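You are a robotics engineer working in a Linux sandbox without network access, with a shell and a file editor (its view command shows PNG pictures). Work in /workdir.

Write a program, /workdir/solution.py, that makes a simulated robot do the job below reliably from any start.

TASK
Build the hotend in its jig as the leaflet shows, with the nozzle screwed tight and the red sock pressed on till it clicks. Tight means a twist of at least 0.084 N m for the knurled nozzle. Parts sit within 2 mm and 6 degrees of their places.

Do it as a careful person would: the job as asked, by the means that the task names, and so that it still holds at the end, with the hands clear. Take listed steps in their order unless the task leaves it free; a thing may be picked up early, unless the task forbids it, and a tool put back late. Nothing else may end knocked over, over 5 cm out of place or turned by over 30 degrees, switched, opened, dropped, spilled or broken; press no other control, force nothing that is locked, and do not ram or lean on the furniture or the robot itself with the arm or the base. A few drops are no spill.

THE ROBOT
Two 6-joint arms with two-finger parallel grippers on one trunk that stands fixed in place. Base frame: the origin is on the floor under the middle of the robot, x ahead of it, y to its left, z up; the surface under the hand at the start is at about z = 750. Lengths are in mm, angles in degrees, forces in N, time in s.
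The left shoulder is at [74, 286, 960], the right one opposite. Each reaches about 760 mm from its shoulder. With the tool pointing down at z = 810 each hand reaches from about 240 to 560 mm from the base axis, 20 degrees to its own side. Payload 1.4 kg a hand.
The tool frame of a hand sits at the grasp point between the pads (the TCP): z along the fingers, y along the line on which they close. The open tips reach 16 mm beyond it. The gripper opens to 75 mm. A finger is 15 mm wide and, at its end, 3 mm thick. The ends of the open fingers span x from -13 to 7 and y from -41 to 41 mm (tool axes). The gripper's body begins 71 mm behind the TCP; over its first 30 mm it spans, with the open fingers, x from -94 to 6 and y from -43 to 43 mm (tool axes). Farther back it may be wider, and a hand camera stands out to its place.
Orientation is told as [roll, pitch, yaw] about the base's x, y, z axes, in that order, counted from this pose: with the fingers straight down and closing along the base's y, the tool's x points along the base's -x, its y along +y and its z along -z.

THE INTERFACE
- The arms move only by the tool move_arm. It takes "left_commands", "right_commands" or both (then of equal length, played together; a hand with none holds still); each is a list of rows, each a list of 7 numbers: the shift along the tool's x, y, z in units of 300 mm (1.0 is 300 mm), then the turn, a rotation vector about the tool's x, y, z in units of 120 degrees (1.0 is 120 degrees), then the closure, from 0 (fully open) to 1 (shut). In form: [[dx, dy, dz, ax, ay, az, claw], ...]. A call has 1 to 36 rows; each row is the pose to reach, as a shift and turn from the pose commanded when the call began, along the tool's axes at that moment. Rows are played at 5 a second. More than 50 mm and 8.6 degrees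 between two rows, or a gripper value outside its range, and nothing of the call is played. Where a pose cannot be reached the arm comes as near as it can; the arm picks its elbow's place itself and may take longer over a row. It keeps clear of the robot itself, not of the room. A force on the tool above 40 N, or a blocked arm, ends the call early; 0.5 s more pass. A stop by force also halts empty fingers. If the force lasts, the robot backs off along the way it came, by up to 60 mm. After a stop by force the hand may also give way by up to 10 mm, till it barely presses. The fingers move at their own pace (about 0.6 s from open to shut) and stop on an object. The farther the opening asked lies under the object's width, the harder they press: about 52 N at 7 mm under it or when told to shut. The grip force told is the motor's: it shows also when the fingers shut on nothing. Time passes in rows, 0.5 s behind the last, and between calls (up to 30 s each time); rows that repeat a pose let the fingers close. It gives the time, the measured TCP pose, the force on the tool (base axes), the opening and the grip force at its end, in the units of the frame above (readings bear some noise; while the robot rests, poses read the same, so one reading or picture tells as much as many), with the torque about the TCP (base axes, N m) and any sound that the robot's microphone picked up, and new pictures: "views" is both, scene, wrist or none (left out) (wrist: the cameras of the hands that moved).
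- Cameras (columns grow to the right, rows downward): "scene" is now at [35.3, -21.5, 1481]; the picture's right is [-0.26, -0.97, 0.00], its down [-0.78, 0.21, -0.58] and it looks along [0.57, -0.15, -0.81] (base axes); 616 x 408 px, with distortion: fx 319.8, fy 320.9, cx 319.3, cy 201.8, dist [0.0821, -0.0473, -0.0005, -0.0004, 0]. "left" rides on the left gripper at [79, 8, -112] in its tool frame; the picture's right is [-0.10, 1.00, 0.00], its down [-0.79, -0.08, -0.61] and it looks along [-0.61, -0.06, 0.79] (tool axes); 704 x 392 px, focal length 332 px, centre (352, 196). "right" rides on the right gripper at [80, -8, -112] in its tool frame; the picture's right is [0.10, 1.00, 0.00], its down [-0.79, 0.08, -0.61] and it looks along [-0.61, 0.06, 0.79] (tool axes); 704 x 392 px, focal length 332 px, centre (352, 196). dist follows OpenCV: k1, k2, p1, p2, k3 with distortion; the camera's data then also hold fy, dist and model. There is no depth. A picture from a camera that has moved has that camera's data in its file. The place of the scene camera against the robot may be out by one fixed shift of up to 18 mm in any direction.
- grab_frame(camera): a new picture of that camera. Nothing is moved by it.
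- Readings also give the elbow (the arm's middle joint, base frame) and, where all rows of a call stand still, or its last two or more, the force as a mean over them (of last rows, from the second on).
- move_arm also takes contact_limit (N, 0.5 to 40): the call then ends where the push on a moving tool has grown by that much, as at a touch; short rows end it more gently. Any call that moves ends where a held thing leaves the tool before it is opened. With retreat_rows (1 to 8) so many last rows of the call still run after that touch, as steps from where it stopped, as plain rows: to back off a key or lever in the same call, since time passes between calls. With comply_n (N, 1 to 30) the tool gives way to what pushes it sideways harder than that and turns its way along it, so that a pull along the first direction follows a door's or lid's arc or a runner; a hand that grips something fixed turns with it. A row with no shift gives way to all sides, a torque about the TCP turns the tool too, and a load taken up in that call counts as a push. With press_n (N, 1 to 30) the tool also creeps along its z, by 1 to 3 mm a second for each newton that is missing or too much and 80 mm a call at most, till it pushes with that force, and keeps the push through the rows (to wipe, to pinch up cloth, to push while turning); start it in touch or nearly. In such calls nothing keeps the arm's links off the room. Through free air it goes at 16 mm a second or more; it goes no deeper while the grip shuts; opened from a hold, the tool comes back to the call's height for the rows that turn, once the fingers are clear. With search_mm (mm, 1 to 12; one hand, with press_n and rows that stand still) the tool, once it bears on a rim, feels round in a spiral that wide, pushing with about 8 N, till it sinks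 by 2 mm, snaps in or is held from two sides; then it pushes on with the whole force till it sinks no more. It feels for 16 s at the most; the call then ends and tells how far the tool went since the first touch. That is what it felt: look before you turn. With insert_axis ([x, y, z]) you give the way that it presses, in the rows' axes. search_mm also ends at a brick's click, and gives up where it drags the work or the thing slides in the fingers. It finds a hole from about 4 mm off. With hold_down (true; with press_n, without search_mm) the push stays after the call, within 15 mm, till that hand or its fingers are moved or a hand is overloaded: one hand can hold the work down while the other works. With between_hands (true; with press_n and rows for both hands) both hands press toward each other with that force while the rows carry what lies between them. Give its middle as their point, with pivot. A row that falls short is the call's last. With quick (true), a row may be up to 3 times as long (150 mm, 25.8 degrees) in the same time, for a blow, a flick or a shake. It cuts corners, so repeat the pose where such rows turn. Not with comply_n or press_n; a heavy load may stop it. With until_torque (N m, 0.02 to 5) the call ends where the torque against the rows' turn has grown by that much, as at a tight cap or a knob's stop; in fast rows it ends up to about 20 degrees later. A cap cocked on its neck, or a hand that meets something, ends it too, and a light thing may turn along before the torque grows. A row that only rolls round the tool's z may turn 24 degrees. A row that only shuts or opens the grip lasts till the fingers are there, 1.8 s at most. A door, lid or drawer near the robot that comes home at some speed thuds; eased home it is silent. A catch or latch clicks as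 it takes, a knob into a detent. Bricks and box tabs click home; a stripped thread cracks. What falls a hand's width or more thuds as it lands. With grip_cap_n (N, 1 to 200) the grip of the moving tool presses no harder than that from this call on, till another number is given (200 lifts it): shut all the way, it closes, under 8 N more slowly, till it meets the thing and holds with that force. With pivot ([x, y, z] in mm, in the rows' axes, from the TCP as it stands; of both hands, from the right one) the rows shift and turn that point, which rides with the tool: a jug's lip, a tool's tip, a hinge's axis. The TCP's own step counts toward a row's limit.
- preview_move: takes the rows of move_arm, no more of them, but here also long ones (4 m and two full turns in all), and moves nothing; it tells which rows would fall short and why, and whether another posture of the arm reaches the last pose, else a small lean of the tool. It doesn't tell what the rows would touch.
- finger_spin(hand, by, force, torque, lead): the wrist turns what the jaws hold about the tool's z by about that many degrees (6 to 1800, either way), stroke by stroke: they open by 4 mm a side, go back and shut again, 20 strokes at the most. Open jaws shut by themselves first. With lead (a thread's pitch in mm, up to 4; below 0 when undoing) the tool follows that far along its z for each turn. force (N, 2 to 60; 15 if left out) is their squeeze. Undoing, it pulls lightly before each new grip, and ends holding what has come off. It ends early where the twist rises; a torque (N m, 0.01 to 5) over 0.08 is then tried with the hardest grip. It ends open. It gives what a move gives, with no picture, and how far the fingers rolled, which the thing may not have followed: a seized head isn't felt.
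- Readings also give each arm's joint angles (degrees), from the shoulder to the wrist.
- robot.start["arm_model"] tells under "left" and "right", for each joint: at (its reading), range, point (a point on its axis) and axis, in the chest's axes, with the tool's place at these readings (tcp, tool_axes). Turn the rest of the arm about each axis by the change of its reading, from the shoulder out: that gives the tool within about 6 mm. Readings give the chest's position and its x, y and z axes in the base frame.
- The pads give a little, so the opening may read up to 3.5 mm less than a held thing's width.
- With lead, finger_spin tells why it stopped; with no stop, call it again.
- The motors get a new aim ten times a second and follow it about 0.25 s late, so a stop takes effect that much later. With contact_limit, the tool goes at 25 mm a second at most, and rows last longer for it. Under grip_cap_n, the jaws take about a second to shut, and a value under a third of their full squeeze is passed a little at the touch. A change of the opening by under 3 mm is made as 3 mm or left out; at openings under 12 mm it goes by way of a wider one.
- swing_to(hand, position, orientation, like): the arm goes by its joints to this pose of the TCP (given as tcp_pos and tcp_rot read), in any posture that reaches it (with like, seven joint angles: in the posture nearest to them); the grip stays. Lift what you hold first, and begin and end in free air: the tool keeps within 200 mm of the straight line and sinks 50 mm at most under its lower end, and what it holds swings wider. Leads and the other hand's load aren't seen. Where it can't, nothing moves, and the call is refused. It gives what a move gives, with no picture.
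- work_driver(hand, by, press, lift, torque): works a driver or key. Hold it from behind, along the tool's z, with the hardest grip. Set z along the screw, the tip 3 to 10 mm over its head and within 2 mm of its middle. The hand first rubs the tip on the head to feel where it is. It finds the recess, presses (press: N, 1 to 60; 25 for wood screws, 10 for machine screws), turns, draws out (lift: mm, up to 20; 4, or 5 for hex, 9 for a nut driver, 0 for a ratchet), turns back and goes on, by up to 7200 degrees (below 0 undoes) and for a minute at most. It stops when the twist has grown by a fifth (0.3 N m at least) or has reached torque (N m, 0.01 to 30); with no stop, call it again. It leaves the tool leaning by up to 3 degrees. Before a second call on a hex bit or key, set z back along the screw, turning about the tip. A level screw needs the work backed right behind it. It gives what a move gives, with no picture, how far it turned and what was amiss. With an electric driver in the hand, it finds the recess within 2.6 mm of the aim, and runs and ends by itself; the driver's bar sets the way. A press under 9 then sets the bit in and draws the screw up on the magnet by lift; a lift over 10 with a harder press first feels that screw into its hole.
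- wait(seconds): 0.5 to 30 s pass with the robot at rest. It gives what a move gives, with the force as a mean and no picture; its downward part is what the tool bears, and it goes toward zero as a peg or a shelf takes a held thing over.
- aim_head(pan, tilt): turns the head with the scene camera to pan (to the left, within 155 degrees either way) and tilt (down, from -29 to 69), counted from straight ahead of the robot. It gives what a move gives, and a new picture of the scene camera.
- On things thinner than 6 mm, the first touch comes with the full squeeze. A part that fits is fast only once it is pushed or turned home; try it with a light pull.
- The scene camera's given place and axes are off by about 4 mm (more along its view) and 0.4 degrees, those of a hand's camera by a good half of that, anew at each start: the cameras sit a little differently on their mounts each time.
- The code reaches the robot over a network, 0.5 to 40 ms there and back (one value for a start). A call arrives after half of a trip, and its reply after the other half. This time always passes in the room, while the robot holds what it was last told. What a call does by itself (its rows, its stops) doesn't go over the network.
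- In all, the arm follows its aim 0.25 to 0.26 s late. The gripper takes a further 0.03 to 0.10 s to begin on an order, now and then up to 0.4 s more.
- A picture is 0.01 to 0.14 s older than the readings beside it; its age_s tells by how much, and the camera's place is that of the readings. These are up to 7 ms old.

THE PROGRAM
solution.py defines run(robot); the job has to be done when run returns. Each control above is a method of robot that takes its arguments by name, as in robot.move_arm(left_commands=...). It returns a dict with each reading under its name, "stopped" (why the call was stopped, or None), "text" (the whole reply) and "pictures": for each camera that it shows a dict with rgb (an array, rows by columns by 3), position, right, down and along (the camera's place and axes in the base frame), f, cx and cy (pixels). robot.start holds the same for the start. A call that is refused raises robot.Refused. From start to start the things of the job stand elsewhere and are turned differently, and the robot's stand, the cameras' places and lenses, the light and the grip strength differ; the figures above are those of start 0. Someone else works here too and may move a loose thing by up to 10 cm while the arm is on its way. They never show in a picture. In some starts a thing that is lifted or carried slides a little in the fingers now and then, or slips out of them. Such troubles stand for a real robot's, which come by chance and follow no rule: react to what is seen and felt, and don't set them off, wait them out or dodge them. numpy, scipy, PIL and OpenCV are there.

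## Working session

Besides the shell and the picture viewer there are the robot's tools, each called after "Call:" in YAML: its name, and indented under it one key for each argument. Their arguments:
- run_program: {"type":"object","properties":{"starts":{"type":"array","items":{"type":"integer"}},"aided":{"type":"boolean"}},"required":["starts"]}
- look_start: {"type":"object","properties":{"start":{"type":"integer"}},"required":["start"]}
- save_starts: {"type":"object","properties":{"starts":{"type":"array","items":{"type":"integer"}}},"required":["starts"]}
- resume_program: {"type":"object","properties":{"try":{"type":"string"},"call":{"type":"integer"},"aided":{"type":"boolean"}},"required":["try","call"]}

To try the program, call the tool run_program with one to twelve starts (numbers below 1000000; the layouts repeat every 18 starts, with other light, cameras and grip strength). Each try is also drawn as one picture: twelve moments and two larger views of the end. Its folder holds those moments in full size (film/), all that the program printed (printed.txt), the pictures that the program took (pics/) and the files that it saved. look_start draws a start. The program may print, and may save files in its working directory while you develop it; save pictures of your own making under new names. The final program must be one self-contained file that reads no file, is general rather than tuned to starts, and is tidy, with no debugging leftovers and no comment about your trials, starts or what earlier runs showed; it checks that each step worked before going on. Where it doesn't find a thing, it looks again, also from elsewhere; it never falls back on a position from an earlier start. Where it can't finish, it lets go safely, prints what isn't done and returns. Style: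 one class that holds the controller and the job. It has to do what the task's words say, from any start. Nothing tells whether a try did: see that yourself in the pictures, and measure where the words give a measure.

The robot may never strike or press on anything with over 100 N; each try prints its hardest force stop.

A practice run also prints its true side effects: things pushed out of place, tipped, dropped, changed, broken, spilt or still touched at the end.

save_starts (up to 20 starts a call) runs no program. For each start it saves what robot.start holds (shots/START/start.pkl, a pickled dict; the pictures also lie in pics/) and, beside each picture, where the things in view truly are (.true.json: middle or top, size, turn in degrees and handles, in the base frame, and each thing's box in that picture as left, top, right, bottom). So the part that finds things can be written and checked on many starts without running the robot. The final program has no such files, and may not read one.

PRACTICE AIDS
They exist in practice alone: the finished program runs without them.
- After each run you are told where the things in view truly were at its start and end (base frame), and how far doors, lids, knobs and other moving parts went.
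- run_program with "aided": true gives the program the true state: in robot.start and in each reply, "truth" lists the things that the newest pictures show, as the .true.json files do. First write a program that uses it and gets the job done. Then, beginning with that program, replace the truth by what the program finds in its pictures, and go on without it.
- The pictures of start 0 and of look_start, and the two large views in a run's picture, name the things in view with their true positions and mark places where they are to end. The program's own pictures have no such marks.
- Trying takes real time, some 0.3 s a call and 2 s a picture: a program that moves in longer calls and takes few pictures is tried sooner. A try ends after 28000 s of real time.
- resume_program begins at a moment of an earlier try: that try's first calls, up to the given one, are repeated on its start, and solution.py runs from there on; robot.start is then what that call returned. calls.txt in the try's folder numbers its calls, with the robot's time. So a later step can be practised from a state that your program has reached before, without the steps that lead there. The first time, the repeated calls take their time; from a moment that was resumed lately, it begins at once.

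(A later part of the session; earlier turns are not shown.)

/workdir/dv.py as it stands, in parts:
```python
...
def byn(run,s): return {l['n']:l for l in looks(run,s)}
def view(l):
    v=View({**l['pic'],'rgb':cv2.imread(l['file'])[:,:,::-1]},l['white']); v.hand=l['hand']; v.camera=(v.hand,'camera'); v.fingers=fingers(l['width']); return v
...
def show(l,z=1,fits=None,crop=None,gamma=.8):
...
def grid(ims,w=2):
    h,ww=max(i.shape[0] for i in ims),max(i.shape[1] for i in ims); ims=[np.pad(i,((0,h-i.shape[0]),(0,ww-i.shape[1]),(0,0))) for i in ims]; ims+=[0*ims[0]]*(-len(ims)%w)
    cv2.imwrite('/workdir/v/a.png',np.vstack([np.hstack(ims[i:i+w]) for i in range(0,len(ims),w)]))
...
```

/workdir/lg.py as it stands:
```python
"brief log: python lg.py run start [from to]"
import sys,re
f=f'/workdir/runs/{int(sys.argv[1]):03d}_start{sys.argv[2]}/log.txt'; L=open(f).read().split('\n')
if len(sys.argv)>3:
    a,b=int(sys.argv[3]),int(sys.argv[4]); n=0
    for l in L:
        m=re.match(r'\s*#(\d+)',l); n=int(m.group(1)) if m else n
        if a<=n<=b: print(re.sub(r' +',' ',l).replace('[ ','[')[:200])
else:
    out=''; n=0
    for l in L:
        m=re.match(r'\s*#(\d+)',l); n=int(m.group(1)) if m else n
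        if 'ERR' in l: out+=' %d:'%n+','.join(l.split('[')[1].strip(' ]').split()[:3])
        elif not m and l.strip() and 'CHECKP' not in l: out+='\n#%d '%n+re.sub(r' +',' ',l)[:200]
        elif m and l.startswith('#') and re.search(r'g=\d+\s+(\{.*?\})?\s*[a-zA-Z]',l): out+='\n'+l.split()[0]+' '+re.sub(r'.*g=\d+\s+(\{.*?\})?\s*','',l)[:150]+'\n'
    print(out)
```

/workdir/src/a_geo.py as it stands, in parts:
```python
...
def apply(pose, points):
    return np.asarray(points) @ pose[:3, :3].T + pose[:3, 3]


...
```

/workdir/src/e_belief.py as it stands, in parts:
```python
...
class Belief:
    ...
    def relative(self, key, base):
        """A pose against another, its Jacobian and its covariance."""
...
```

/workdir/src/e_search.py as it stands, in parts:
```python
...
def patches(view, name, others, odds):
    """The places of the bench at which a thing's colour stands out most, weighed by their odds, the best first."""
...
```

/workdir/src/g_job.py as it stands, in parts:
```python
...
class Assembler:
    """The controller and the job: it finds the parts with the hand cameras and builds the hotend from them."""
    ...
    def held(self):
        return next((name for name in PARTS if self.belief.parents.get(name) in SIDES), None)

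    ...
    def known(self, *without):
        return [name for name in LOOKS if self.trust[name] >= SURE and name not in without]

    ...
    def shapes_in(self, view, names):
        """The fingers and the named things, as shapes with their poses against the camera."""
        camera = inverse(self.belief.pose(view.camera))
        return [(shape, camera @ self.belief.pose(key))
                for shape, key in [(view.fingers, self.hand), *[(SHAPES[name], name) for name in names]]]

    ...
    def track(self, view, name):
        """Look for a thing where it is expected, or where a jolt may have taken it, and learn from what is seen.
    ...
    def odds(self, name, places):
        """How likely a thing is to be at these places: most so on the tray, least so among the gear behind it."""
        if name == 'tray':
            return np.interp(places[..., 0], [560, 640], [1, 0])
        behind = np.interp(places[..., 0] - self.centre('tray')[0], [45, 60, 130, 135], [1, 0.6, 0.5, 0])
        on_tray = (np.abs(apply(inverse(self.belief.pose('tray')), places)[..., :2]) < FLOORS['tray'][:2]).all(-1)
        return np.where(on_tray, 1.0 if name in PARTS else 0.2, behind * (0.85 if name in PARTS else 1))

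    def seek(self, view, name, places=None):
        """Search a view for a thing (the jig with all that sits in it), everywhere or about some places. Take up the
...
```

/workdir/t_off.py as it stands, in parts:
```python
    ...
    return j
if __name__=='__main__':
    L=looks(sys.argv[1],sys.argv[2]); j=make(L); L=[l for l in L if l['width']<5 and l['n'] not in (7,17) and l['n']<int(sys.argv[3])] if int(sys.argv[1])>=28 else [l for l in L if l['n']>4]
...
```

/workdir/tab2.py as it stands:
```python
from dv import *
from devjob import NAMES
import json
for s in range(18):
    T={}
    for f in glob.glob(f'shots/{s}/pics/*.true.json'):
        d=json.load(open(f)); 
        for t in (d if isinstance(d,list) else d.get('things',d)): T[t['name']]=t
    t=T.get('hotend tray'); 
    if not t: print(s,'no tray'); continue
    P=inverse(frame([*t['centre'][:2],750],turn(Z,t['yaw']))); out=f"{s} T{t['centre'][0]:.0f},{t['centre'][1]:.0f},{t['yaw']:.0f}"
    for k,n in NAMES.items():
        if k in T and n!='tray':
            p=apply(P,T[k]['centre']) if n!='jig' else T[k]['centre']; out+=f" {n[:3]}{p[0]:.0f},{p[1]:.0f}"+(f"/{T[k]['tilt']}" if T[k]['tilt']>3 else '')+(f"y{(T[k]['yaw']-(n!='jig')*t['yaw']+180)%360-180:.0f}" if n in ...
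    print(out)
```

View /workdir/v/a.png

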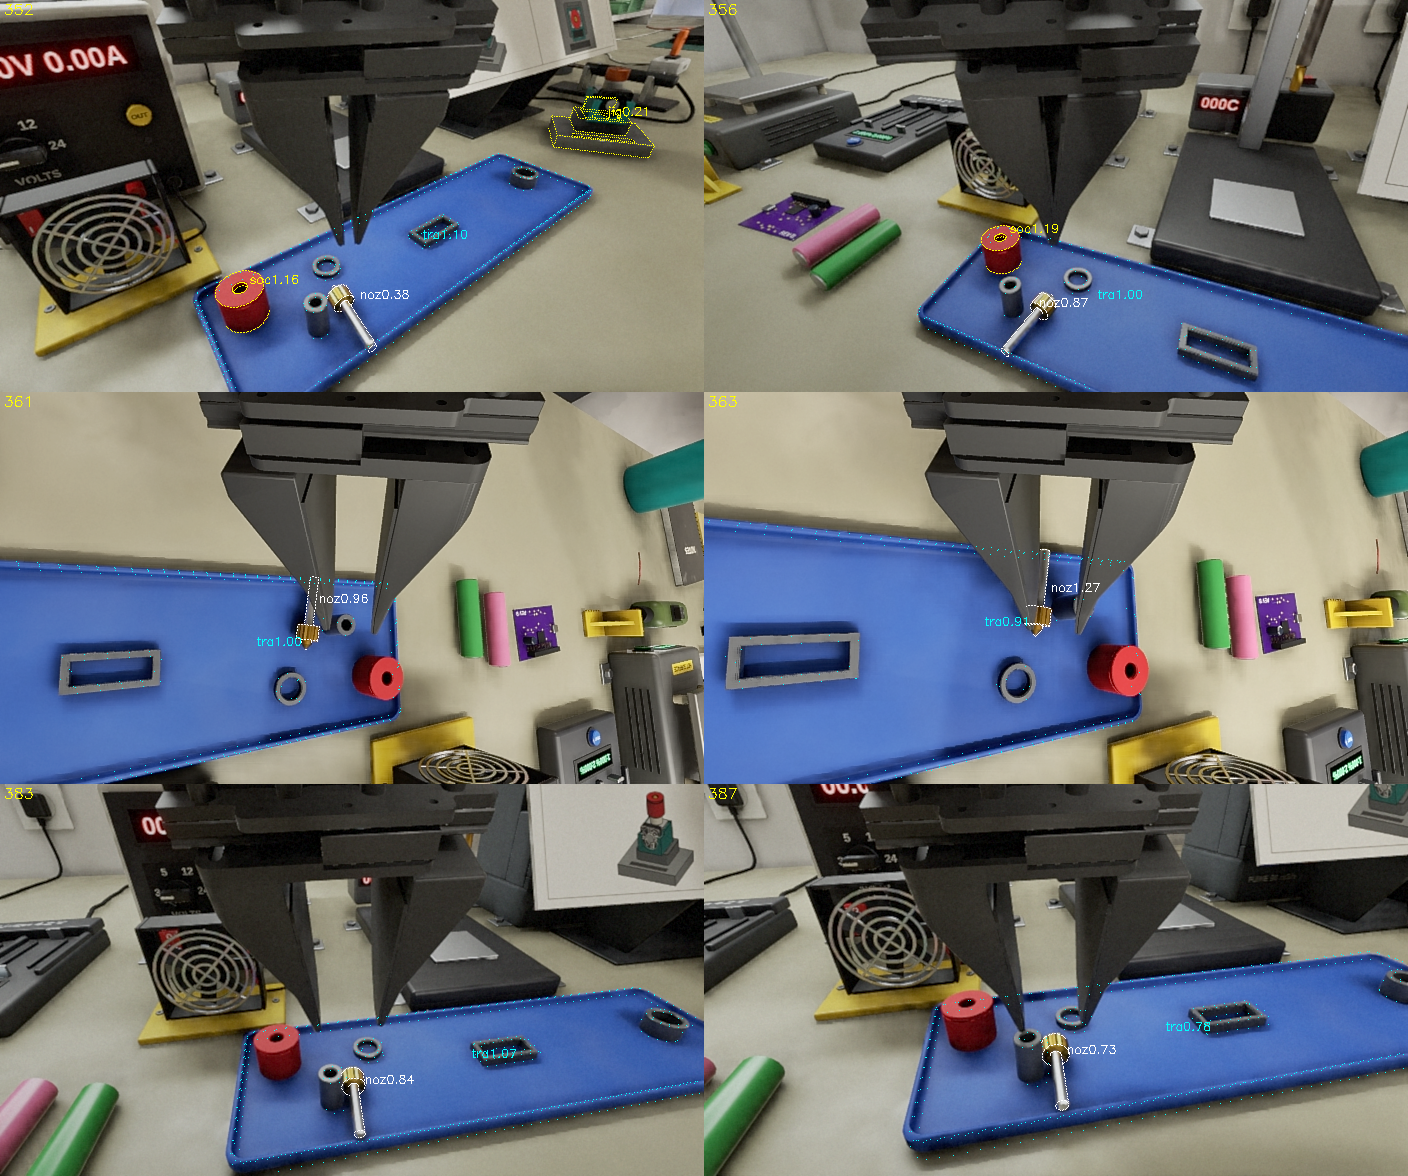

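```bash
cd /workdir && export OPENBLAS_NUM_THREADS=1; python3 lg.py 30 3 213 268 | grep -v -E " (jig|tray|shroud|sock|ring) " | sed 's/vs truth.*yaw/yaw/; s/tz=[-0-9.]* //; s/move_ r//; s/w=19.*//' | cut -c1-120; python3 lg.py 30 5 | cut -c1-220 | grep -v "^$"
```

```text
 #213 core 1.23 moved [-1. 0.2 0.3 -0.3 0.6 -0. ] yaw -11/146 tilt 3/2
STEP core held #213
PLAN core right [3.7 0. 0.7 0. ] w20+12 [7. -39. 3.] [-33. -40. 1.] 0s
#214 t=299  [491.1 73. 875.9] ypr=[-12. -38. 2.] F=[1 -1 -2] 
#215 t=301 swing r [469.2 -60.8 880.3] ypr=[-21. -38. 1.] F=[5 4 0] 
#216 t=302 swing r [488.2 -201.9 876.6] ypr=[-32. -40. -0.] F=[6 2 0] 
#217 t=302  [487.5 -204.4 866.6] ypr=[-33. -40. 1.] F=[0 1 2] 
 #218 core 1.30 moved [-0.9 0.4 -8.2 0.3 0.4 -0.1] yaw -32/125 tilt 1/1
#219 t=305  [486.7 -202.2 848.6] ypr=[-33. -41. 1.] F=[0 1 1] 
#220 t=306  [487.7 -203.2 848. ] ypr=[-32. -41. 1.] F=[-2 -1 0] 
#221 t=307  [489.1 -204.2 848.9] ypr=[-33. -41. 1.] F=[0 -1 -3] 
 #222 core 1.31 moved [0.1 -0. 0.1 -0.1 -0.4 0. ] yaw -33/124 tilt 1/2
#223 t=310  [488.7 -203.5 849.2] ypr=[-32. -41. 0.] F=[-4 -2 0] 
#224 t=311  [488.7 -202.1 847.3] ypr=[-33. -41. 1.] F=[-3 -2 0] 
#225 t=312  [488.5 -201.7 847.6] ypr=[-32. -41. 0.] F=[3 0 -2] 
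#226 t=314  [491.5 -201.9 845.7] ypr=[-33. -42. 2.] F=[0 1 4] 
 ERR core [2.7 0.9 4.9 -1.2 -0.4 -0.3]
#227 t=314  [491.7 -202.1 846. ] ypr=[-34. -42. 2.] F=[0 0 1] 
#228 t=315  [488.6 -202.2 847.4] ypr=[-32. -41. 1.] F=[-1 -1 -3] 
#229 t=318  [491.5 -201.8 845.9] ypr=[-33. -42. 2.] F=[-4 -2 2] 
 ERR core [2.6 1.2 5. -1.1 -0.4 -0.1]
 #230 core 1.25 moved [-0.6 0.3 0.2 0.1 0. 0. ] yaw -32/124 tilt 1/2
#231 t=321  [491.7 -201.7 846.5] ypr=[-34. -42. 2.] F=[0 1 0] 
#232 t=322  [488.7 -203.7 848.2] ypr=[-29. -39. -3.] F=[-4 -2 -2] 
#233 t=323  [490.4 -203. 848.8] ypr=[-29. -39. -2.] F=[-4 -1 1] 
#234 t=326  [491.6 -203.1 846.2] ypr=[-29. -40. -2.] F=[-4 -2 3] 
 ERR core [0.2 -0.5 4. 1.7 1.3 -0. ]
#235 t=327  [491.2 -203.2 846.5] ypr=[-29. -40. -2.] F=[-1 0 2] 
#236 t=328  [491.3 -203.5 848. ] ypr=[-29. -39. -3.] F=[-1 0 -1] 
#237 t=329  [492.7 -203.1 849.4] ypr=[-29. -39. -3.] F=[1 2 -2] 
#238 t=332  [495.1 -201.7 846.2] ypr=[-30. -40. -2.] F=[-3 -2 2] 
 ERR core [4.2 1.3 4. 1.3 0.7 -0.3]
 #239 core 1.35 moved [0.3 -0.2 -0. -0.1 -0.2 -0.1] yaw -31/126 tilt 1/1
#240 t=335  [495.5 -201.2 847. ] ypr=[-30. -40. -1.] F=[-1 -1 0] 
#241 t=336  [489.8 -201.9 847.2] ypr=[-28. -40. -2.] F=[3 1 0] 
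#242 t=337  [489.8 -202.6 848.8] ypr=[-28. -39. -3.] F=[2 2 -3] 
#243 t=338  [490.3 -202.5 848.9] ypr=[-29. -39. -2.] F=[4 2 0] 
#244 t=341  [492.2 -202.9 846.5] ypr=[-29. -41. -2.] F=[-5 -2 3] 
 ERR core [1.2 -0.5 4.9 1.3 1.6 -0.4]
#245 t=342  [491.9 -203.3 847.1] ypr=[-28. -41. -3.] F=[0 0 0] 
#246 t=343  [490.1 -204.3 847.3] ypr=[-28. -40. -3.] F=[-1 0 -3] 
#247 t=344  [491.5 -203.9 849.4] ypr=[-29. -40. -2.] F=[-1 0 -3] 
#248 t=347  [494.9 -203. 846.6] ypr=[-29. -41. -1.] F=[-3 -3 2] 
 ERR core [4.1 0.1 4.9 0.6 0.8 -0.3]
 #249 core 1.32 moved [0. 0. -0. 0. 0.1 -0.1] yaw -30/127 tilt 1/1
#250 t=350  [494.8 -203. 846.7] ypr=[-29. -41. -1.] F=[0 0 0] 
#251 t=351  [488.7 -203.5 849. ] ypr=[-28. -40. -2.] F=[4 2 -2] 
#252 t=354  [490.4 -202.9 846.1] ypr=[-28. -41. -2.] F=[-4 -2 3] 
 ERR core [-0.6 -0. 4.6 1.2 1.3 0. ]
#253 t=355  [490.4 -202.9 846.5] ypr=[-28. -41. -2.] F=[0 0 2] 
#254 t=356  [491.6 -203.6 847.7] ypr=[-27. -39. -2.] F=[-4 -2 0] 
#255 t=357  [492.8 -203.2 847.8] ypr=[-28. -39. -2.] F=[-3 -1 1] 
#256 t=360  [497.1 -201.7 846.1] ypr=[-28. -40. -1.] F=[-3 -2 2] 
 ERR core [6.3 1.7 4.6 0.8 0.4 0. ]
 #257 core 1.36 moved [0.1 -0.1 -0. -0.1 -0.1 0.1] yaw -29/128 tilt 1/1
#258 t=362  [497.4 -201.7 846.5] ypr=[-28. -41. -1.] F=[0 0 1] 
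#259 t=363  [489.2 -200.8 847.3] ypr=[-26. -39. -3.] F=[0 0 -3] 
#260 t=364  [490.6 -201.1 848.8] ypr=[-27. -39. -2.] F=[-1 0 -2] 
#261 t=367  [493.9 -200.1 846.4] ypr=[-28. -40. -1.] F=[-4 -3 3] 
 ERR core [2.6 3.3 4.7 1.6 0.5 -0. ]
#262 t=368  [494.2 -199.9 846.7] ypr=[-28. -40. -1.] F=[1 0 0] 
#263 t=369  [489.7 -206.2 847.2] ypr=[-27. -39. -3.] F=[0 0 -3] 
#264 t=370  [492.1 -205.6 850.6] ypr=[-27. -39. -2.] F=[1 2 -2] 
#265 t=371  [490.3 -204.8 847.2] ypr=[-27. -39. -2.] F=[-1 -2 1] 
#266 t=374  [495.6 -204.1 846.2] ypr=[-28. -40. -1.] F=[-4 -2 2] 
 ERR core [4.5 -1. 4.6 1.2 0.6 -0.4]
 #267 core 1.38 moved [0.4 -0.2 -0.1 -0.2 -0.4 -0.2] yaw -29/128 tilt 1/1
PRINT Setback: the core does not go in
#268 t=377  [496.1 -204.3 846.7] ypr=[-28. -40. -1.] F=[-1 0 1] 
#30 STEP cooler #30
#38 PLAN cooler right [3.3 0.1 0.2 0. ] w28+12 [ 2. -20. -0.] [ 73. -20. 0.] 0s
#52 STEP cooler held #52
#52 PLAN cooler right [3.2 0. 0.2 0. ] w28+12 [ 1. -20. 0.] [ 73. -20. 0.] 0s 63:-1.1,0.9,11.5 68:-0.6,-0.4,6.4 70:-0.8,-1.3,1.3 71:-0.7,-1.3,0.3
#76 SEATED cooler jig est [-0.1 0.4 0.9] true [ -0.4 8.2 790. ] 766.0 tilt 0 yaw -180.0
#76 STEP shroud #76
#84 PLAN shroud right [5.7 0.2 2.5 0. ] w37+12 [ 1. -25. -0.] [-107. -25. 0.] 0s
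#98 STEP shroud held #98
#98 PLAN shroud right [5.1 0. 2.1 0. ] w37+12 [ 1. -25. -0.] [-107. -25. 0.] 0s 106:-0.7,0.2,26.7 107:-0.3,0.6,21.4 108:-1.2,-1.1,16.9 109:-0.3,0.2,11.2 110:-0.8,0.1,5.2 111:-0.1,-0.,0.2
#116 SEATED shroud cooler est [-0.2 -0.2 0.1] true [ -0.3 1. 795. ] 781.0 tilt 0 yaw 0.0
#116 STEP fan #116
#129 PLAN fan right [4.6 0.2 1.4 0. ] w30+12 [ 1. -21. 1.] [-107. -20. -0.] 0s
#143 STEP fan held #143
#143 PLAN fan right [4.6 0. 1.6 0. ] w30+12 [ 1. -21. 0.] [-107. -21. -1.] 0s 151:-0.1,1.,20.3 152:1.2,0.4,19.4 155:1.6,0.5,19.4 161:-0.8,-0.3,13.1 162:-1.1,1.,8.1
#167 SEATED fan shroud est [0.1 0.2 0.2] true [ 0.3 -11.4 799. ] 784.0 tilt 1 yaw -1.0
#167 STEP ring #167
#176 PLAN ring right [3.4 0.2 0.1 0. ] w18+12 [131. -3. -2.] [63. -5. -0.] 0s
#189 STEP ring held #189
#189 PLAN ring right [3.2 0. 0.2 0. ] w18+12 [122. -7. 1.] [83. -2. -0.] 0s 200:-0.7,-0.2,-2.4
#205 SEATED ring cooler est [ 0.4 0.5 -0.6] true [ 0.6 11.7 817. ] 809.0 tilt 17 yaw 58.0
#205 STEP core #205
#214 PLAN core right [3.8 0.4 0.3 0. ] w20+12 [ 1. -28. 0.] [-99. -13. 3.] 0s
#226 STEP core held #226
#226 PLAN core right [3.3 0. 0.3 0. ] w20+12 [ 1. -28. 0.] [-99. -14. 3.] 0s 237:-0.6,0.7,-0.
#242 SEATED core ring est [ 0.4 0.1 -0.6] true [ 1.3 12.9 826. ] 814.0 tilt 16 yaw -67.0
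#242 STEP nozzle #242
#269 STEP nozzle #269
#278 PRINT Setback: the nozzle is not where it seemed to be
#281 STEP nozzle #281
#307 STEP nozzle #307
#315 PLAN nozzle left [18. 7.1 1.3 5.8] w12.6+6 [-144. 22. -3.] [60. 33. 0.] STAGE [337.4 70.1 752.6] 5s
#329 STEP nozzle held #329
#329 PLAN nozzle left [10.5 0. 1. 5.8] w12.6+6 [-140. 24. -1.] [-139. 28. 0.] STAGE [293.4 17.7 752.6] 5s
#339 STEP nozzle #339
#351 PLAN nozzle left [5.9 0.3 2.6 0. ] w12.6+12 [43. 3. 3.] [-112. -65. 17.] 0s
#362 STEP nozzle held #362
#362 PLAN nozzle left [5.6 0. 2.6 0. ] w12.6+12 [42. 3. -4.] [-112. -67. 17.] 0s 373:0.3,-1.9,28. 374:0.1,-2.1,27.7 377:2.1,-1.1,28.1 382:-0.1,0.5,22.3 383:0.6,-0.,18.6 384:0.3,-0.5,16.4 389:1.5,0.3,11.
#394 SEATED nozzle core est [ 0. -0.4 6.3] true [ -0.4 8.2 830. ] 808.0 tilt 0 yaw -118.0
#394 STEP screw #394
#394 STROKE right -5 86 -88
#498 stopped in row 21 (right hand): the torque grew by the amount asked; the commanded pose is now the measured one stopped in row 21 (right hand): the to
#505 stopped in row 4 (right hand): the torque grew by the amount asked; the commanded pose is now the measured one stopped in row 4 (right hand): the torq
#513 stopped in row 3 (right hand): the torque grew by the amount asked; the commanded pose is now the measured one stopped in row 3 (right hand): the torq
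#521 stopped in row 4 (right hand): the torque grew by the amount asked; the commanded pose is now the measured one stopped in row 4 (right hand): the torq
#529 stopped in row 5 (right hand): the torque grew by the amount asked; the commanded pose is now the measured one stopped in row 5 (right hand): the torq
#537 stopped in row 6 (right hand): the torque grew by the amount asked; the commanded pose is now the measured one stopped in row 6 (right hand): the torq
#545 stopped in row 6 (right hand): the torque grew by the amount asked; the commanded pose is now the measured one stopped in row 6 (right hand): the torq
#553 stopped in row 3 (right hand): the torque grew by the amount asked; the commanded pose is now the measured one stopped in row 3 (right hand): the torq
#561 stopped in row 3 (right hand): the torque grew by the amount asked; the commanded pose is now the measured one stopped in row 3 (right hand): the torq
#569 stopped in row 3 (right hand): the torque grew by the amount asked; the commanded pose is now the measured one stopped in row 3 (right hand): the torq
#577 stopped in row 7 (right hand): the torque grew by the amount asked; the commanded pose is now the measured one stopped in row 7 (right hand): the torq
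#585 stopped in row 3 (right hand): the torque grew by the amount asked; the commanded pose is now the measured one stopped in row 3 (right hand): the torq
#592 stopped in row 3 (right hand): the torque grew by the amount asked; the commanded pose is now the measured one stopped in row 3 (right hand): the torq
#600 stopped in row 3 (right hand): the torque grew by the amount asked; the commanded pose is now the measured one stopped in row 3 (right hand): the torq
#607 stopped in row 4 (right hand): the torque grew by the amount asked; the commanded pose is now the measured one stopped in row 4 (right hand): the torq
#614 stopped in row 3 (right hand): the torque grew by the amount asked; the commanded pose is now the measured one stopped in row 3 (right hand): the torq
#622 stopped in row 3 (right hand): the torque grew by the amount asked; the commanded pose is now the measured one stopped in row 3 (right hand): the torq
#630 stopped in row 3 (right hand): the torque grew by the amount asked; the commanded pose is now the measured one stopped in row 3 (right hand): the torq
#637 stopped in row 4 (right hand): the torque grew by the amount asked; the commanded pose is now the measured one stopped in row 4 (right hand): the torq
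#645 stopped in row 4 (right hand): the torque grew by the amount asked; the commanded pose is now the measured one stopped in row 4 (right hand): the torq
#653 stopped in row 5 (right hand): the torque grew by the amount asked; the commanded pose is now the measured one stopped in row 5 (right hand): the torq
#661 stopped in row 4 (right hand): the torque grew by the amount asked; the commanded pose is now the measured one stopped in row 4 (right hand): the torq
#669 stopped in row 3 (right hand): the torque grew by the amount asked; the commanded pose is now the measured one stopped in row 3 (right hand): the torq
#677 stopped in row 3 (right hand): the torque grew by the amount asked; the commanded pose is now the measured one stopped in row 3 (right hand): the torq
#685 stopped in row 3 (right hand): the torque grew by the amount asked; the commanded pose is now the measured one stopped in row 3 (right hand): the torq
#693 stopped in row 4 (right hand): the torque grew by the amount asked; the commanded pose is now the measured one stopped in row 4 (right hand): the torq
#701 stopped in row 4 (right hand): the torque grew by the amount asked; the commanded pose is now the measured one stopped in row 4 (right hand): the torq
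#709 stopped in row 4 (right hand): the torque grew by the amount asked; the commanded pose is now the measured one stopped in row 4 (right hand): the torq
#717 stopped in row 5 (right hand): the torque grew by the amount asked; the commanded pose is now the measured one stopped in row 5 (right hand): the torq
#725 stopped in row 3 (right hand): the torque grew by the amount asked; the commanded pose is now the measured one stopped in row 3 (right hand): the torq
#733 stopped in row 4 (right hand): the torque grew by the amount asked; the commanded pose is now the measured one stopped in row 4 (right hand): the torq
#741 stopped in row 3 (right hand): the torque grew by the amount asked; the commanded pose is now the measured one stopped in row 3 (right hand): the torq
#743 PRINT Setback: the nozzle does not get tight
#746 STEP screw #746
#746 STROKE right -5 86 -88
#759 stopped in row 24 (right hand): the torque grew by the amount asked; the commanded pose is now the measured one stopped in row 24 (right hand): the to
#767 stopped in row 3 (right hand): the torque grew by the amount asked; the commanded pose is now the measured one stopped in row 3 (right hand): the torq
#770 STEP sock #770
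#778 PLAN sock right [3.4 0.2 0.1 0. ] w26+12 [ 81. -20. -1.] [ 3. -19. 0.] 0s
#794 STEP sock held #794
#794 PLAN sock right [3.1 0. 0.1 0. ] w26+12 [ 51. -19. -0.] [ 14. -19. -1.] 0s 807:-1.2,-0.,10.4 808:0.5,-0.,4.9
#813 SEATED sock core est [-0.1 0. 1.1] true [ 0.5 8.5 834. ] 823.0 tilt 0 yaw 42.0
#813 STEP press #813
#822 heard: snap
```

```bash
cd /workdir && export OPENBLAS_NUM_THREADS=1; python3 lg.py 30 5 183 205 | grep -v -E " (jig|tray|shroud|sock) " | sed 's/tz=[-0-9.]* //; s/move_ r//' | cut -c1-130; python3 - <<'E'
from dv import *
L=byn(30,5); N=[n for n in L if 186<=n<=206]; print(N)
grid([show(L[n],3,crop=(272,170,432,310),fits=[f for f in L[n]['fits'] if f[0] in('ring','cooler')]) for n in N],3)
E
```

```text
 #183 ring 1.48 moved [-0.6 0.1 -0.1 1.7 3.5 1. ] vs truth [-2. 0.3 -0.2] yaw 2/-89 tilt 2/0
#184 t=274  [413.9 -8.2 774.2] ypr=[132. -7. -0.] F=[-2 -2 1] w=29.9 g=0 
#185 t=275  [416.5 -8.1 771.7] ypr=[132. -7. -1.] F=[-5 -4 1] w=29.9 g=0 
#186 t=276  [414.6 -8.6 772.3] ypr=[132. -7. -0.] F=[5 4 -1] w=29.9 g=0 
#187 t=278  [410.6 -10.4 772. ] ypr=[132. -7. 0.] F=[1 0 -1] w=17.2 g=16 {'grip_cap_n': 20} 
#188 t=280  [410. -11. 802.1] ypr=[132. -7. 1.] F=[1 1 -2] w=17.2 g=16 
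 #189 ring 1.04 moved [-1.5 1.7 0.1 1.8 1.6 0. ] vs truth [-2.1 1.4 1.1] yaw 132/-88 tilt 5/1
STEP ring held #189
PLAN ring right [3.2 0. 0.2 0. ] w18+12 [122. -7. 1.] [83. -2. -0.] 0s
#190 t=282  [396.9 -22.6 878.8] ypr=[132. -7. 1.] F=[-1 0 -2] w=17.2 g=15 
#191 t=284 swing r [412.9 -152.4 877.6] ypr=[109. -5. 1.] F=[5 4 0] w=17.2 g=16 
#192 t=284 swing r [433.3 -284.4 876.6] ypr=[84. -3. 0.] F=[2 0 -1] w=17.2 g=16 
#193 t=286  [433.6 -287.3 863.1] ypr=[83. -2. -0.] F=[2 0 2] w=17.2 g=15 
 #194 cooler 0.78 moved [-0.1 0.1 0.1 0.1 -0.1 -0. ] vs truth [-2.6 -2. -0.4] yaw 163/-17 tilt 0/0
 #194 ring 0.88 moved [-0.1 0.6 -1. -0.6 0.2 0. ] vs truth [-2.4 -1.6 0. ] yaw 83/-138 tilt 1/4
#195 t=289  [432.9 -288.3 839.4] ypr=[83. -3. -0.] F=[0 1 1] w=17.2 g=16 
#196 t=290  [432.3 -288.9 838. ] ypr=[83. -3. -0.] F=[2 1 2] w=17.2 g=16 
 #197 cooler 0.67 moved [1.2 6.6 6.1 10.7 -1.7 -0.4] vs truth [-2.1 0.3 5.3] yaw 162/-17 tilt 11/0
 #197 ring 0.87 moved [-0. 0. 0.1 -0.1 -0. 0. ] vs truth [-2.5 -2.1 -0. ] yaw 83/-137 tilt 0/4
#198 t=293  [432.9 -292.4 841.5] ypr=[82. -14. -1.] F=[4 1 0] w=17.2 g=16 
#199 t=294  [431.7 -293.8 840.6] ypr=[82. -14. -1.] F=[5 1 0] w=17.2 g=16 
#200 t=296  [431.3 -293.3 831.2] ypr=[82. -14. -1.] F=[0 1 2] w=17.2 g=16 
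 ERR ring [-0.7 -0.2 -2.4 -1.9 -10.6 -0.3]
 #201 cooler 0.46 moved [2.4 2.4 3. 5.6 -3.4 -0.2] vs truth [-1.1 1.2 5.6] yaw 162/-17 tilt 17/0
 #201 ring 0.64 moved [0. 0.2 -0.4 -0.4 0. 0. ] vs truth [-2.9 -1.2 -0.1] yaw 82/-138 tilt 10/7
#202 t=298  [431.2 -293.3 831.8] ypr=[82. -14. -1.] F=[0 0 0] w=17.2 g=16 
#203 t=300  [431.3 -293.2 831.8] ypr=[82. -14. -1.] F=[0 0 0] w=28.2 g=0 
#204 t=301  [430.6 -293. 857.7] ypr=[82. -14. -0.] F=[0 1 -2] w=28.2 g=0 
 #205 cooler 0.48 moved [0. 0.1 -0.5 -0. 0.2 -0.1] vs truth [-1. 1.5 4.8] yaw 162/-17 tilt 17/0
 #205 ring 1.19 moved [-0.7 -0.6 -0.4 0.7 -0.2 -0. ] vs truth [-2. -3.1 1.9] yaw 162/-139 tilt 17/17
SEATED ring cooler est [0.4 0.5 -0.6] true [0.6 11.7 817. ] 809.0 tilt 17 yaw 58.0
STEP core #205
[189, 194, 197, 201, 205]
```

View /workdir/v/a.png

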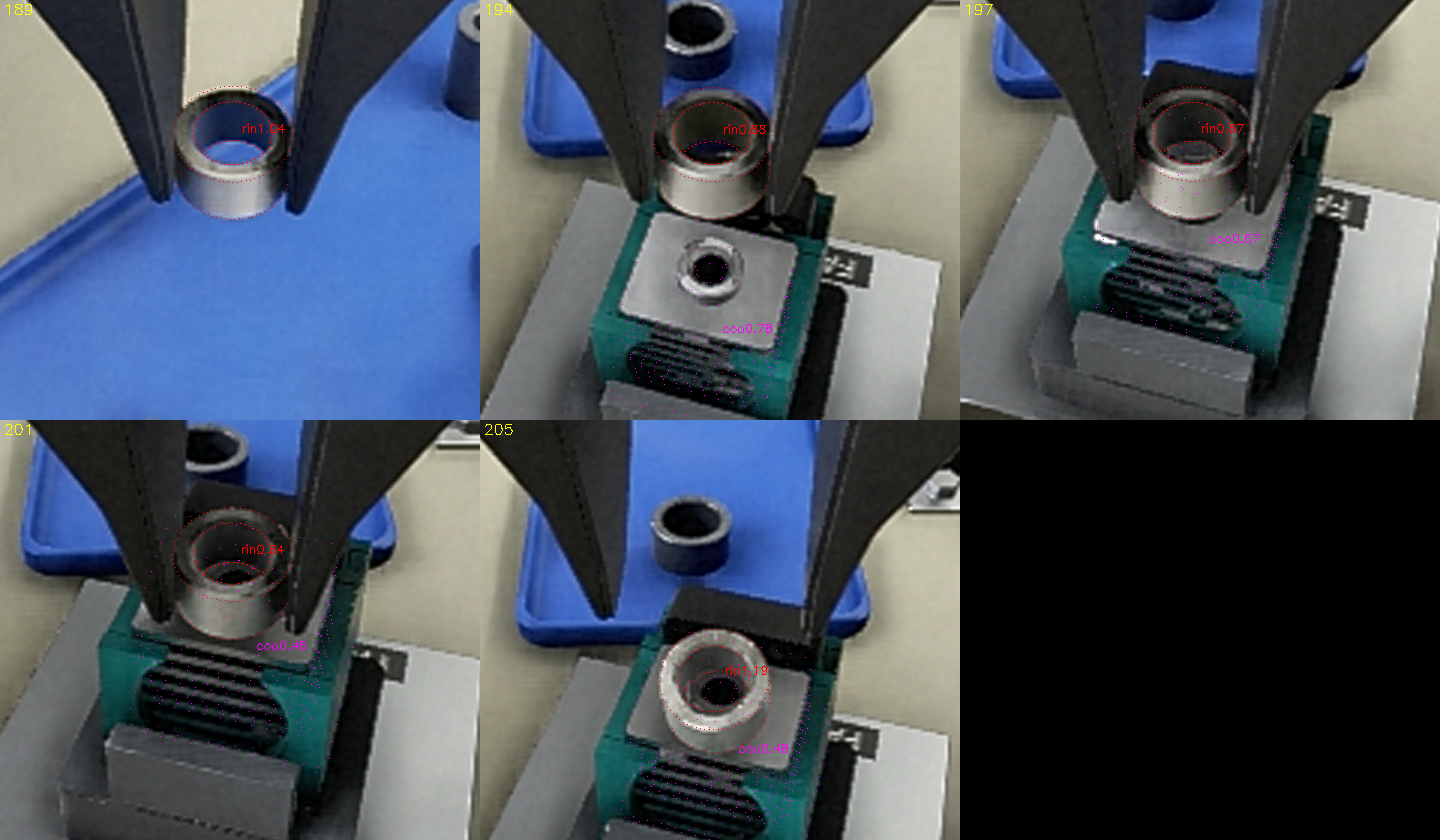

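```bash
cd /workdir && export OPENBLAS_NUM_THREADS=1; python3 lg.py 30 7 186 205 | grep -v -E " (jig|tray|shroud|sock|nozzle|core) " | sed 's/tz=[-0-9.]* //; s/move_ r//' | cut -c1-130; echo; grep -E "nozzle" runs/030_start5/log.txt | head -40 | sed 's/  */ /g' | cut -c1-130; python3 - <<'E'
from dv import *
L=byn(30,5); N=[n for n in L if 243<=n<=312]; print(N)
L7=byn(30,7); print([n for n in L7 if 186<n<205])
grid([show(L7[n]) for n in L7 if 193<n<203]+[show(L[n]) for n in (N[0],N[1],N[2],N[5],N[6],N[-1])],2)
E
```

```text
#186 t=243 swing l [489.2 48.6 882.9] ypr=[-31. -16. 0.] F=[-12 6 -2] w=0.0 g=45 
#187 t=244 move_ l [494. 49.8 843.1] ypr=[-30. -15. -0.] F=[1 -1 1] w=0.0 g=45 
 #188 ring 1.53 moved [-0. 0.2 -0. -0.3 -0.1 0.1] vs truth [-5.9 -0.9 0.2] yaw -5/-90 tilt 2/0
 #188 noseek ring 0s
#189 t=248 move_ l [491.9 53.1 879.2] ypr=[-30. -15. 0.] F=[-2 2 -1] w=0.0 g=45 
#190 t=250 swing l [491.5 38.4 884.3] ypr=[30. -20. -1.] F=[-1 -1 0] w=0.0 g=46 
#191 t=251 move_ l [492.5 35.2 841. ] ypr=[30. -20. -0.] F=[-2 2 2] w=0.0 g=46 
 #192 ring 1.45 moved [0. 0.1 0.2 0.2 -0.1 -0. ] vs truth [-5.7 -1.2 0.3] yaw -5/-90 tilt 2/0
 #192 noseek ring 0s
PLAN ring right [4.2 0.4 0.2 0. ] w18+12 [15. -22. -1.] [44. -20. -0.] 0s
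#193 t=255 move_ l [488.6 36.4 878.6] ypr=[30. -20. -0.] F=[0 2 -3] w=0.0 g=46 
#194 t=256 swing l [243.3 421.7 959.6] ypr=[33. -0. 1.] F=[5 1 1] w=0.0 g=45 
#195 t=258 swing r [483.7 39.9 880.9] ypr=[16. -22. -0.] F=[-4 -3 -2] w=40.5 g=0 
#196 t=259  [491.9 40.7 827.2] ypr=[15. -22. -1.] F=[-4 -3 1] w=31.5 g=0 
 #197 ring 1.42 moved [-0. -0. 0. 0.1 -0.1 0.2] vs truth [-5.8 -1.2 0.3] yaw -5/-90 tilt 2/0
#198 t=262  [500.5 46.8 793.1] ypr=[15. -22. -1.] F=[-6 -5 0] w=31.5 g=0 
#199 t=263  [501.4 47.8 789.3] ypr=[15. -22. -0.] F=[0 1 2] w=31.5 g=0 
#200 t=264  [498.5 44.5 789.6] ypr=[16. -21. -1.] F=[-8 -6 -1] w=31.5 g=0 
 #201 ring -1.14 moved [0. 0. 0. 0. 0. 0.] vs truth [-18.8 -28.2 0.3] yaw -5/-87 tilt 2/0
PRINT Setback: the ring is not where it was
#202 t=265  [498.5 44.6 789.1] ypr=[16. -21. -1.] F=[2 2 -1] w=31.5 g=0 
#203 t=267  [498.4 44.6 788.9] ypr=[16. -21. -1.] F=[-3 -2 -1] w=41.4 g=0 
#204 t=269  [500. 45.7 836.5] ypr=[15. -22. -0.] F=[-7 -6 -1] w=41.4 g=0 
STEP ring #204
#205 t=270  [473.2 24.1 841.7] ypr=[17. -14. -4.] F=[-8 -6 0] w=41.4 g=0 

 #25 noseek nozzle 3s
 #30 noseek nozzle 3s
 #34 noseek nozzle 2s
 #38 noseek nozzle 2s
 #80 noseek nozzle 1s
 #84 noseek nozzle 2s
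 #121 noseek nozzle 3s
 #125 noseek nozzle 2s
 #129 SEEK nozzle -0.13 beat -1.00 3s vs truth [ -66.1 -324.2 -3.5] yaw 15/180 tilt 95/88
 #172 noseek nozzle 2s
 #176 noseek nozzle 2s
 #210 noseek nozzle 3s
 #214 noseek nozzle 3s
STEP nozzle #242
 #246 noseek nozzle 2s
 #250 noseek nozzle 2s
 #254 noseek nozzle 2s
 #259 noseek nozzle 3s
 #264 noseek nozzle 3s
 #269 noseek nozzle 3s
STEP nozzle #269
 #274 nozzle -0.88 moved [0. 0. 0. 0. 0. 0.] vs truth [ -67.8 -325.3 -3.5] yaw 15/179 tilt 95/88
 #274 noseek nozzle 3s
 #278 nozzle -0.48 moved [0. 0. 0. 0. 0. 0.] vs truth [ -67.8 -325.3 -3.5] yaw 15/179 tilt 95/88
 #278 noseek nozzle 2s
PRINT Setback: the nozzle is not where it seemed to be
STEP nozzle #281
 #284 noseek nozzle 2s
 #288 noseek nozzle 1s
 #292 noseek nozzle 2s
 #297 noseek nozzle 3s
 #302 noseek nozzle 2s
 #307 SEEK nozzle -0.05 beat -1.00 3s vs truth [ 3.9 -0.5 -2.8] yaw -155/179 tilt 94/88
STEP nozzle #307
 #311 nozzle 0.63 moved [-2.4 -0.2 2.5 0.6 0.5 -0.6] vs truth [ 2.7 -1.7 -0.4] yaw -166/179 tilt 94/88
 #311 noseek nozzle 1s
 #315 nozzle 0.61 moved [-0.2 -0. -0. 0.9 -0.1 0.6] vs truth [ 1.6 -1.4 -0.2] yaw -178/179 tilt 93/88
 #315 noseek nozzle 1s
PLAN nozzle left [18. 7.1 1.3 5.8] w12.6+6 [-144. 22. -3.] [60. 33. 0.] STAGE [337.4 70.1 752.6] 5s
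 #319 nozzle 0.98 moved [ 0.1 -0.6 -0.8 -0.1 -1.8 1.8] vs truth [ 1.2 -1.4 -0.4] yaw -173/179 tilt 92/88
[246, 250, 254, 259, 264, 269, 274, 278, 284, 288, 292, 297, 302, 307, 311]
[188, 192, 197, 201]
```

View /workdir/v/a.png

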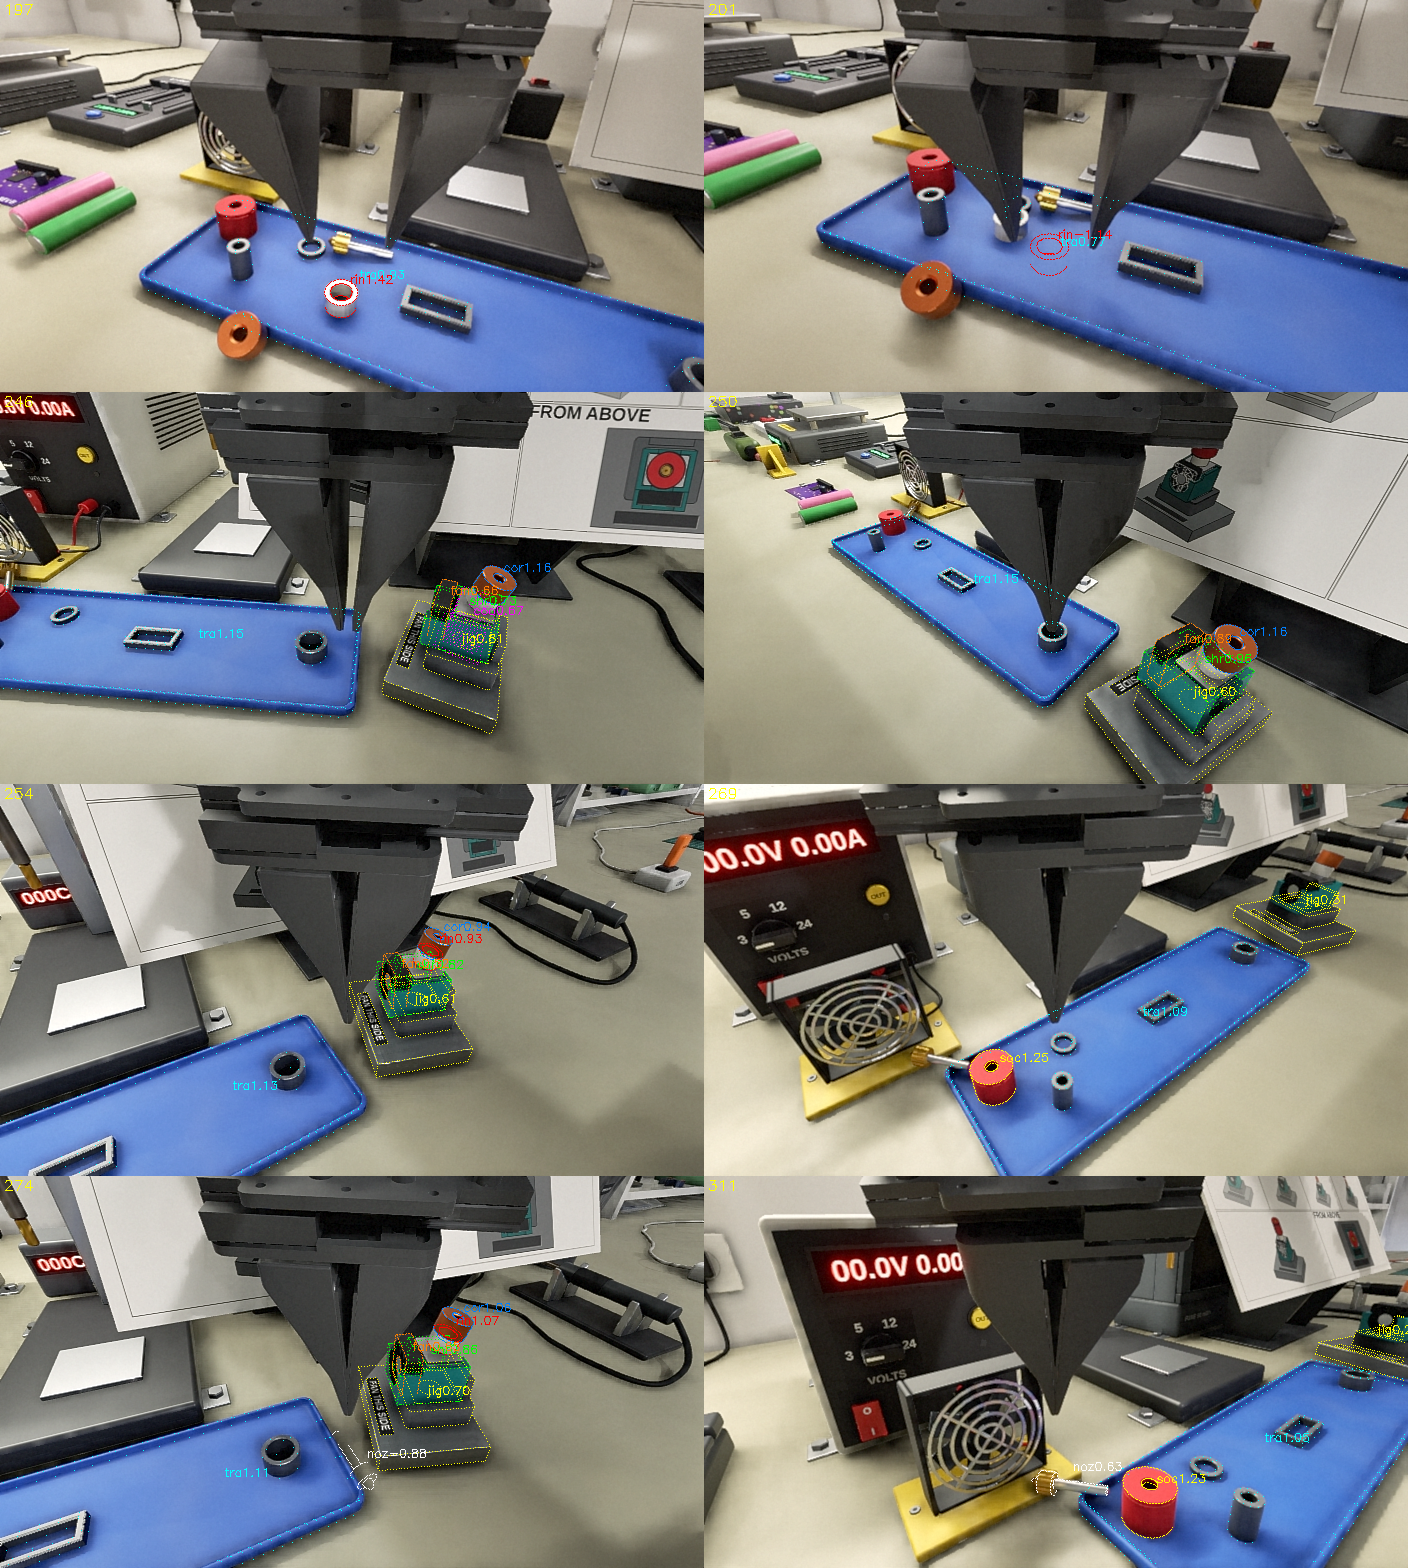

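```bash
cd /workdir && export OPENBLAS_NUM_THREADS=1; cat t_off.py; python3 tab2.py | cut -c1-220; cat > t_n.py <<'E'
from dv import *
import sys
def job(l):
    j=Assembler.__new__(Assembler); j.belief=copy.deepcopy(l['belief']); j.trust=dict(l['trust']); j.hand=l['hand']; j.reply={j.hand+'_width':l['width']}; return j
if __name__=='__main__':
    L=byn(30,5)
    for n in L:
        l=L[n]
        if not (20<n<308) or 'nozzle' not in l['seen']: continue
        j=job(l); v=view(l); t=np.array(l['truth']['nozzle']['centre'])
        if j.trust['tray']<SURE or j.held(): continue
        j.track(v,'tray'); v.room,_,v.doubt=j.belief.relative(None,v.camera)
        d=np.linalg.norm(apply(v.room,t))
        if d>310: continue
        head=t+[12,0,0]; j.trust['nozzle']=LOST
        P=patches(v,'nozzle',j.shapes_in(v,j.known('nozzle',*FLOORS)),j.odds('nozzle',AREA))
        r=j.seek(v,'nozzle',[head+[2,-1,0]])
        print(n,int(d),[int(np.linalg.norm((p-head)[:2])) for p in P],'direct',r,round(j.trust['nozzle'],2))
E
python3 t_n.py
```

```text
"offline replay of scan() on stored survey pictures"
from dv import *
import devjob,io
from devjob import Dev
def make(L):
    j=Dev.__new__(Dev); b=Belief({k:frame([60,-300*SIDES[k],959.8]) for k in SIDES})
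    for k in SIDES: b.arm_read(k,L[0]['belief'].joints[k]); b.put((k,'camera'),L[-1]['belief'].values[k,'camera'],spread(.3,.3,.5,.15,.15,.15),k)
    j.belief=b; j.trust=dict.fromkeys(LOOKS,LOST); j.out=sys.stdout; j.looks_log=[]; j.truth={}; j.reply={}
    for l in L: j.truth={**l['truth'],**j.truth}
    return j
if __name__=='__main__':
    L=looks(sys.argv[1],sys.argv[2]); j=make(L); L=[l for l in L if l['width']<5 and l['n'] not in (7,17) and l['n']<int(sys.argv[3])] if int(sys.argv[1])>=28 else [l for l in L if l['n']>4]
    for l in L:
        v=view(l); v.n=l['n']; j.hand=v.hand; j.belief.arm_read(v.hand,l['belief'].joints[v.hand]); j.looks_log.append(dict(fits=[])); t=time.time()
        j.scan(v,LOOKS); print('view',l['n'],v.hand,int(time.time()-t))
    print({k:round(float(x),2) for k,x in j.trust.items()})
    if '-v' in sys.argv: grid([show(l,fits=k['fits']) for l,k in zip(L,j.looks_log)])
0 T531,-50,-86 jig517,-348y-83 coo139,-38y12 shr62,-0y0 fan5,-0y0 rin-45,-16 cor-63,37/5 noz-108,-17 soc-136,17
1 T534,-52,-92 jig511,-311y-22 coo134,-36y-108 shr73,-10y17 fan5,0y0 rin-45,-16 cor-80,19 noz-163,-34/105 soc-137,17
2 T479,55,-90 jig445,-193y167 coo125,0y0 shr56,-17y173 fan5,0y0 rin-45,-16 cor-123,-38/5 noz-47,49/95 soc-121,14
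3 T479,5,-90 jig486,-222y26 coo125,0y0 shr62,0y0 fan5,0y0 rin-45,-16 cor-68,28 noz-151,-40/93 soc-140,3
4 T529,-45,-90 jig526,-277y-102 coo130,29y-161 shr86,-23y-89 fan5,0y0 rin-45,-16 cor-111,-58 noz-153,-35/93 soc-109,21
5 T432,-49,-89 jig438,-274y163 coo125,1y0 shr62,-0y0 fan5,-0y0 rin-44,-17 cor-78,34 noz-157,50/88 soc-136,14
6 T429,105,-90 jig381,-174y-120 coo134,-59y27 shr62,0y0 fan5,0y0 rin-45,-16 cor-80,18 noz-91,54/98 soc-132,-17
7 T529,5,-90 jig485,-265y-45 coo145,-3y167 shr62,0y0 fan5,0y0 rin-45,-16 cor-78,-57/25 noz-49,28/82 soc-136,16
8 T529,5,-90 jig535,-284y-148 coo92,-56y-102 shr62,0y0 fan5,0y0 rin-45,-16 cor-181,-24/90 noz-90,-26/92 soc-136,16
9 T479,155,-90 jig493,-93y-180 coo115,35y-109 shr62,-0y0 fan5,0y0 rin-45,-16 cor-159,-57/23 noz-52,-58/82 soc-114,17
10 T529,55,-90 jig503,-211y-128 coo79,-59y-177 shr62,0y0 fan5,0y0 rin-45,-16 cor-80,18 noz-93,-38/82 soc-130,9
11 T479,105,-90 jig478,-140y-90 coo147,19y-121 shr62,0y0 fan5,0y0 rin-45,-16 cor-132,-20 noz-97,-49/95 soc-136,16
12 T479,155,-90 jig481,-137y17 coo147,-56y-69 shr59,18y-90 fan5,0y0 rin-45,-16 cor-48,38/5 noz-123,-34/82 soc-136,16
13 T520,54,-91 jig482,-217y166 coo125,0y0 shr62,0y0 fan5,0y0 rin-46,-17 cor-85,-16 noz-123,-106/82 soc-175,19
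14 T429,155,-90 jig415,-122y-136 coo118,27y-115 shr62,-0y0 fan5,0y0 rin-45,-16 cor-80,18 noz-49,56/102 soc-136,16
15 T520,1,-95 jig501,-272y-126 coo146,33y77 shr61,0y0 fan5,0y0 rin-46,-16 cor-83,57/25 noz-62,-84/82 soc-136,16
16 T466,-50,-90 jig430,-345y-22 coo145,35y110 shr62,1y0 fan5,0y0 rin-45,-16 cor-112,69 noz-91,-2/82 soc-136,16
17 T529,155,-90 jig501,-92y-177 coo208,50/98y161 shr62,0y0 fan5,0y0 rin-45,-16 cor-69,32 noz-108,-18 soc-136,16
25 261 [83, 79, 144, 12, 72] direct False -1.0
80 272 [270, 387, 420, 410, 333] direct False -1.0
92 307 [16, 33, 340, 171, 180] direct False -1.0
116 300 [388, 362, 454, 442, 466] direct False -1.0
121 252 [34, 15, 19, 18, 225] direct True -0.22
129 294 [15, 339, 88, 26, 121] direct False -1.0
133 298 [338, 12, 23, 120, 15] direct False -1.0
137 271 [26, 15, 17, 329, 133] direct False -1.0
167 302 [350, 352, 349, 388, 422] direct False -1.0
172 243 [16, 156, 303, 66, 13] direct False -1.0
176 292 [12, 25, 175, 1, 208] direct False -1.0
180 257 [96, 364, 355, 308, 348] direct True -0.21
183 226 [102, 100, 286, 149, 44] direct True -0.02
210 201 [14, 92, 260, 208, 71] direct True -0.03
214 255 [26, 14, 126, 29, 159] direct False -1.0
218 225 [15, 95, 86, 64, 15] direct False -1.0
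221 197 [23, 15, 59, 45, 47] direct False -1.0
259 275 [19, 9, 135, 83, 124] direct False -1.0
269 244 [14, 267, 127, 94, 12] direct True -0.15
297 275 [21, 138, 9, 10, 129] direct False -1.0
307 243 [14, 265, 126, 13, 94] direct True -0.05
```

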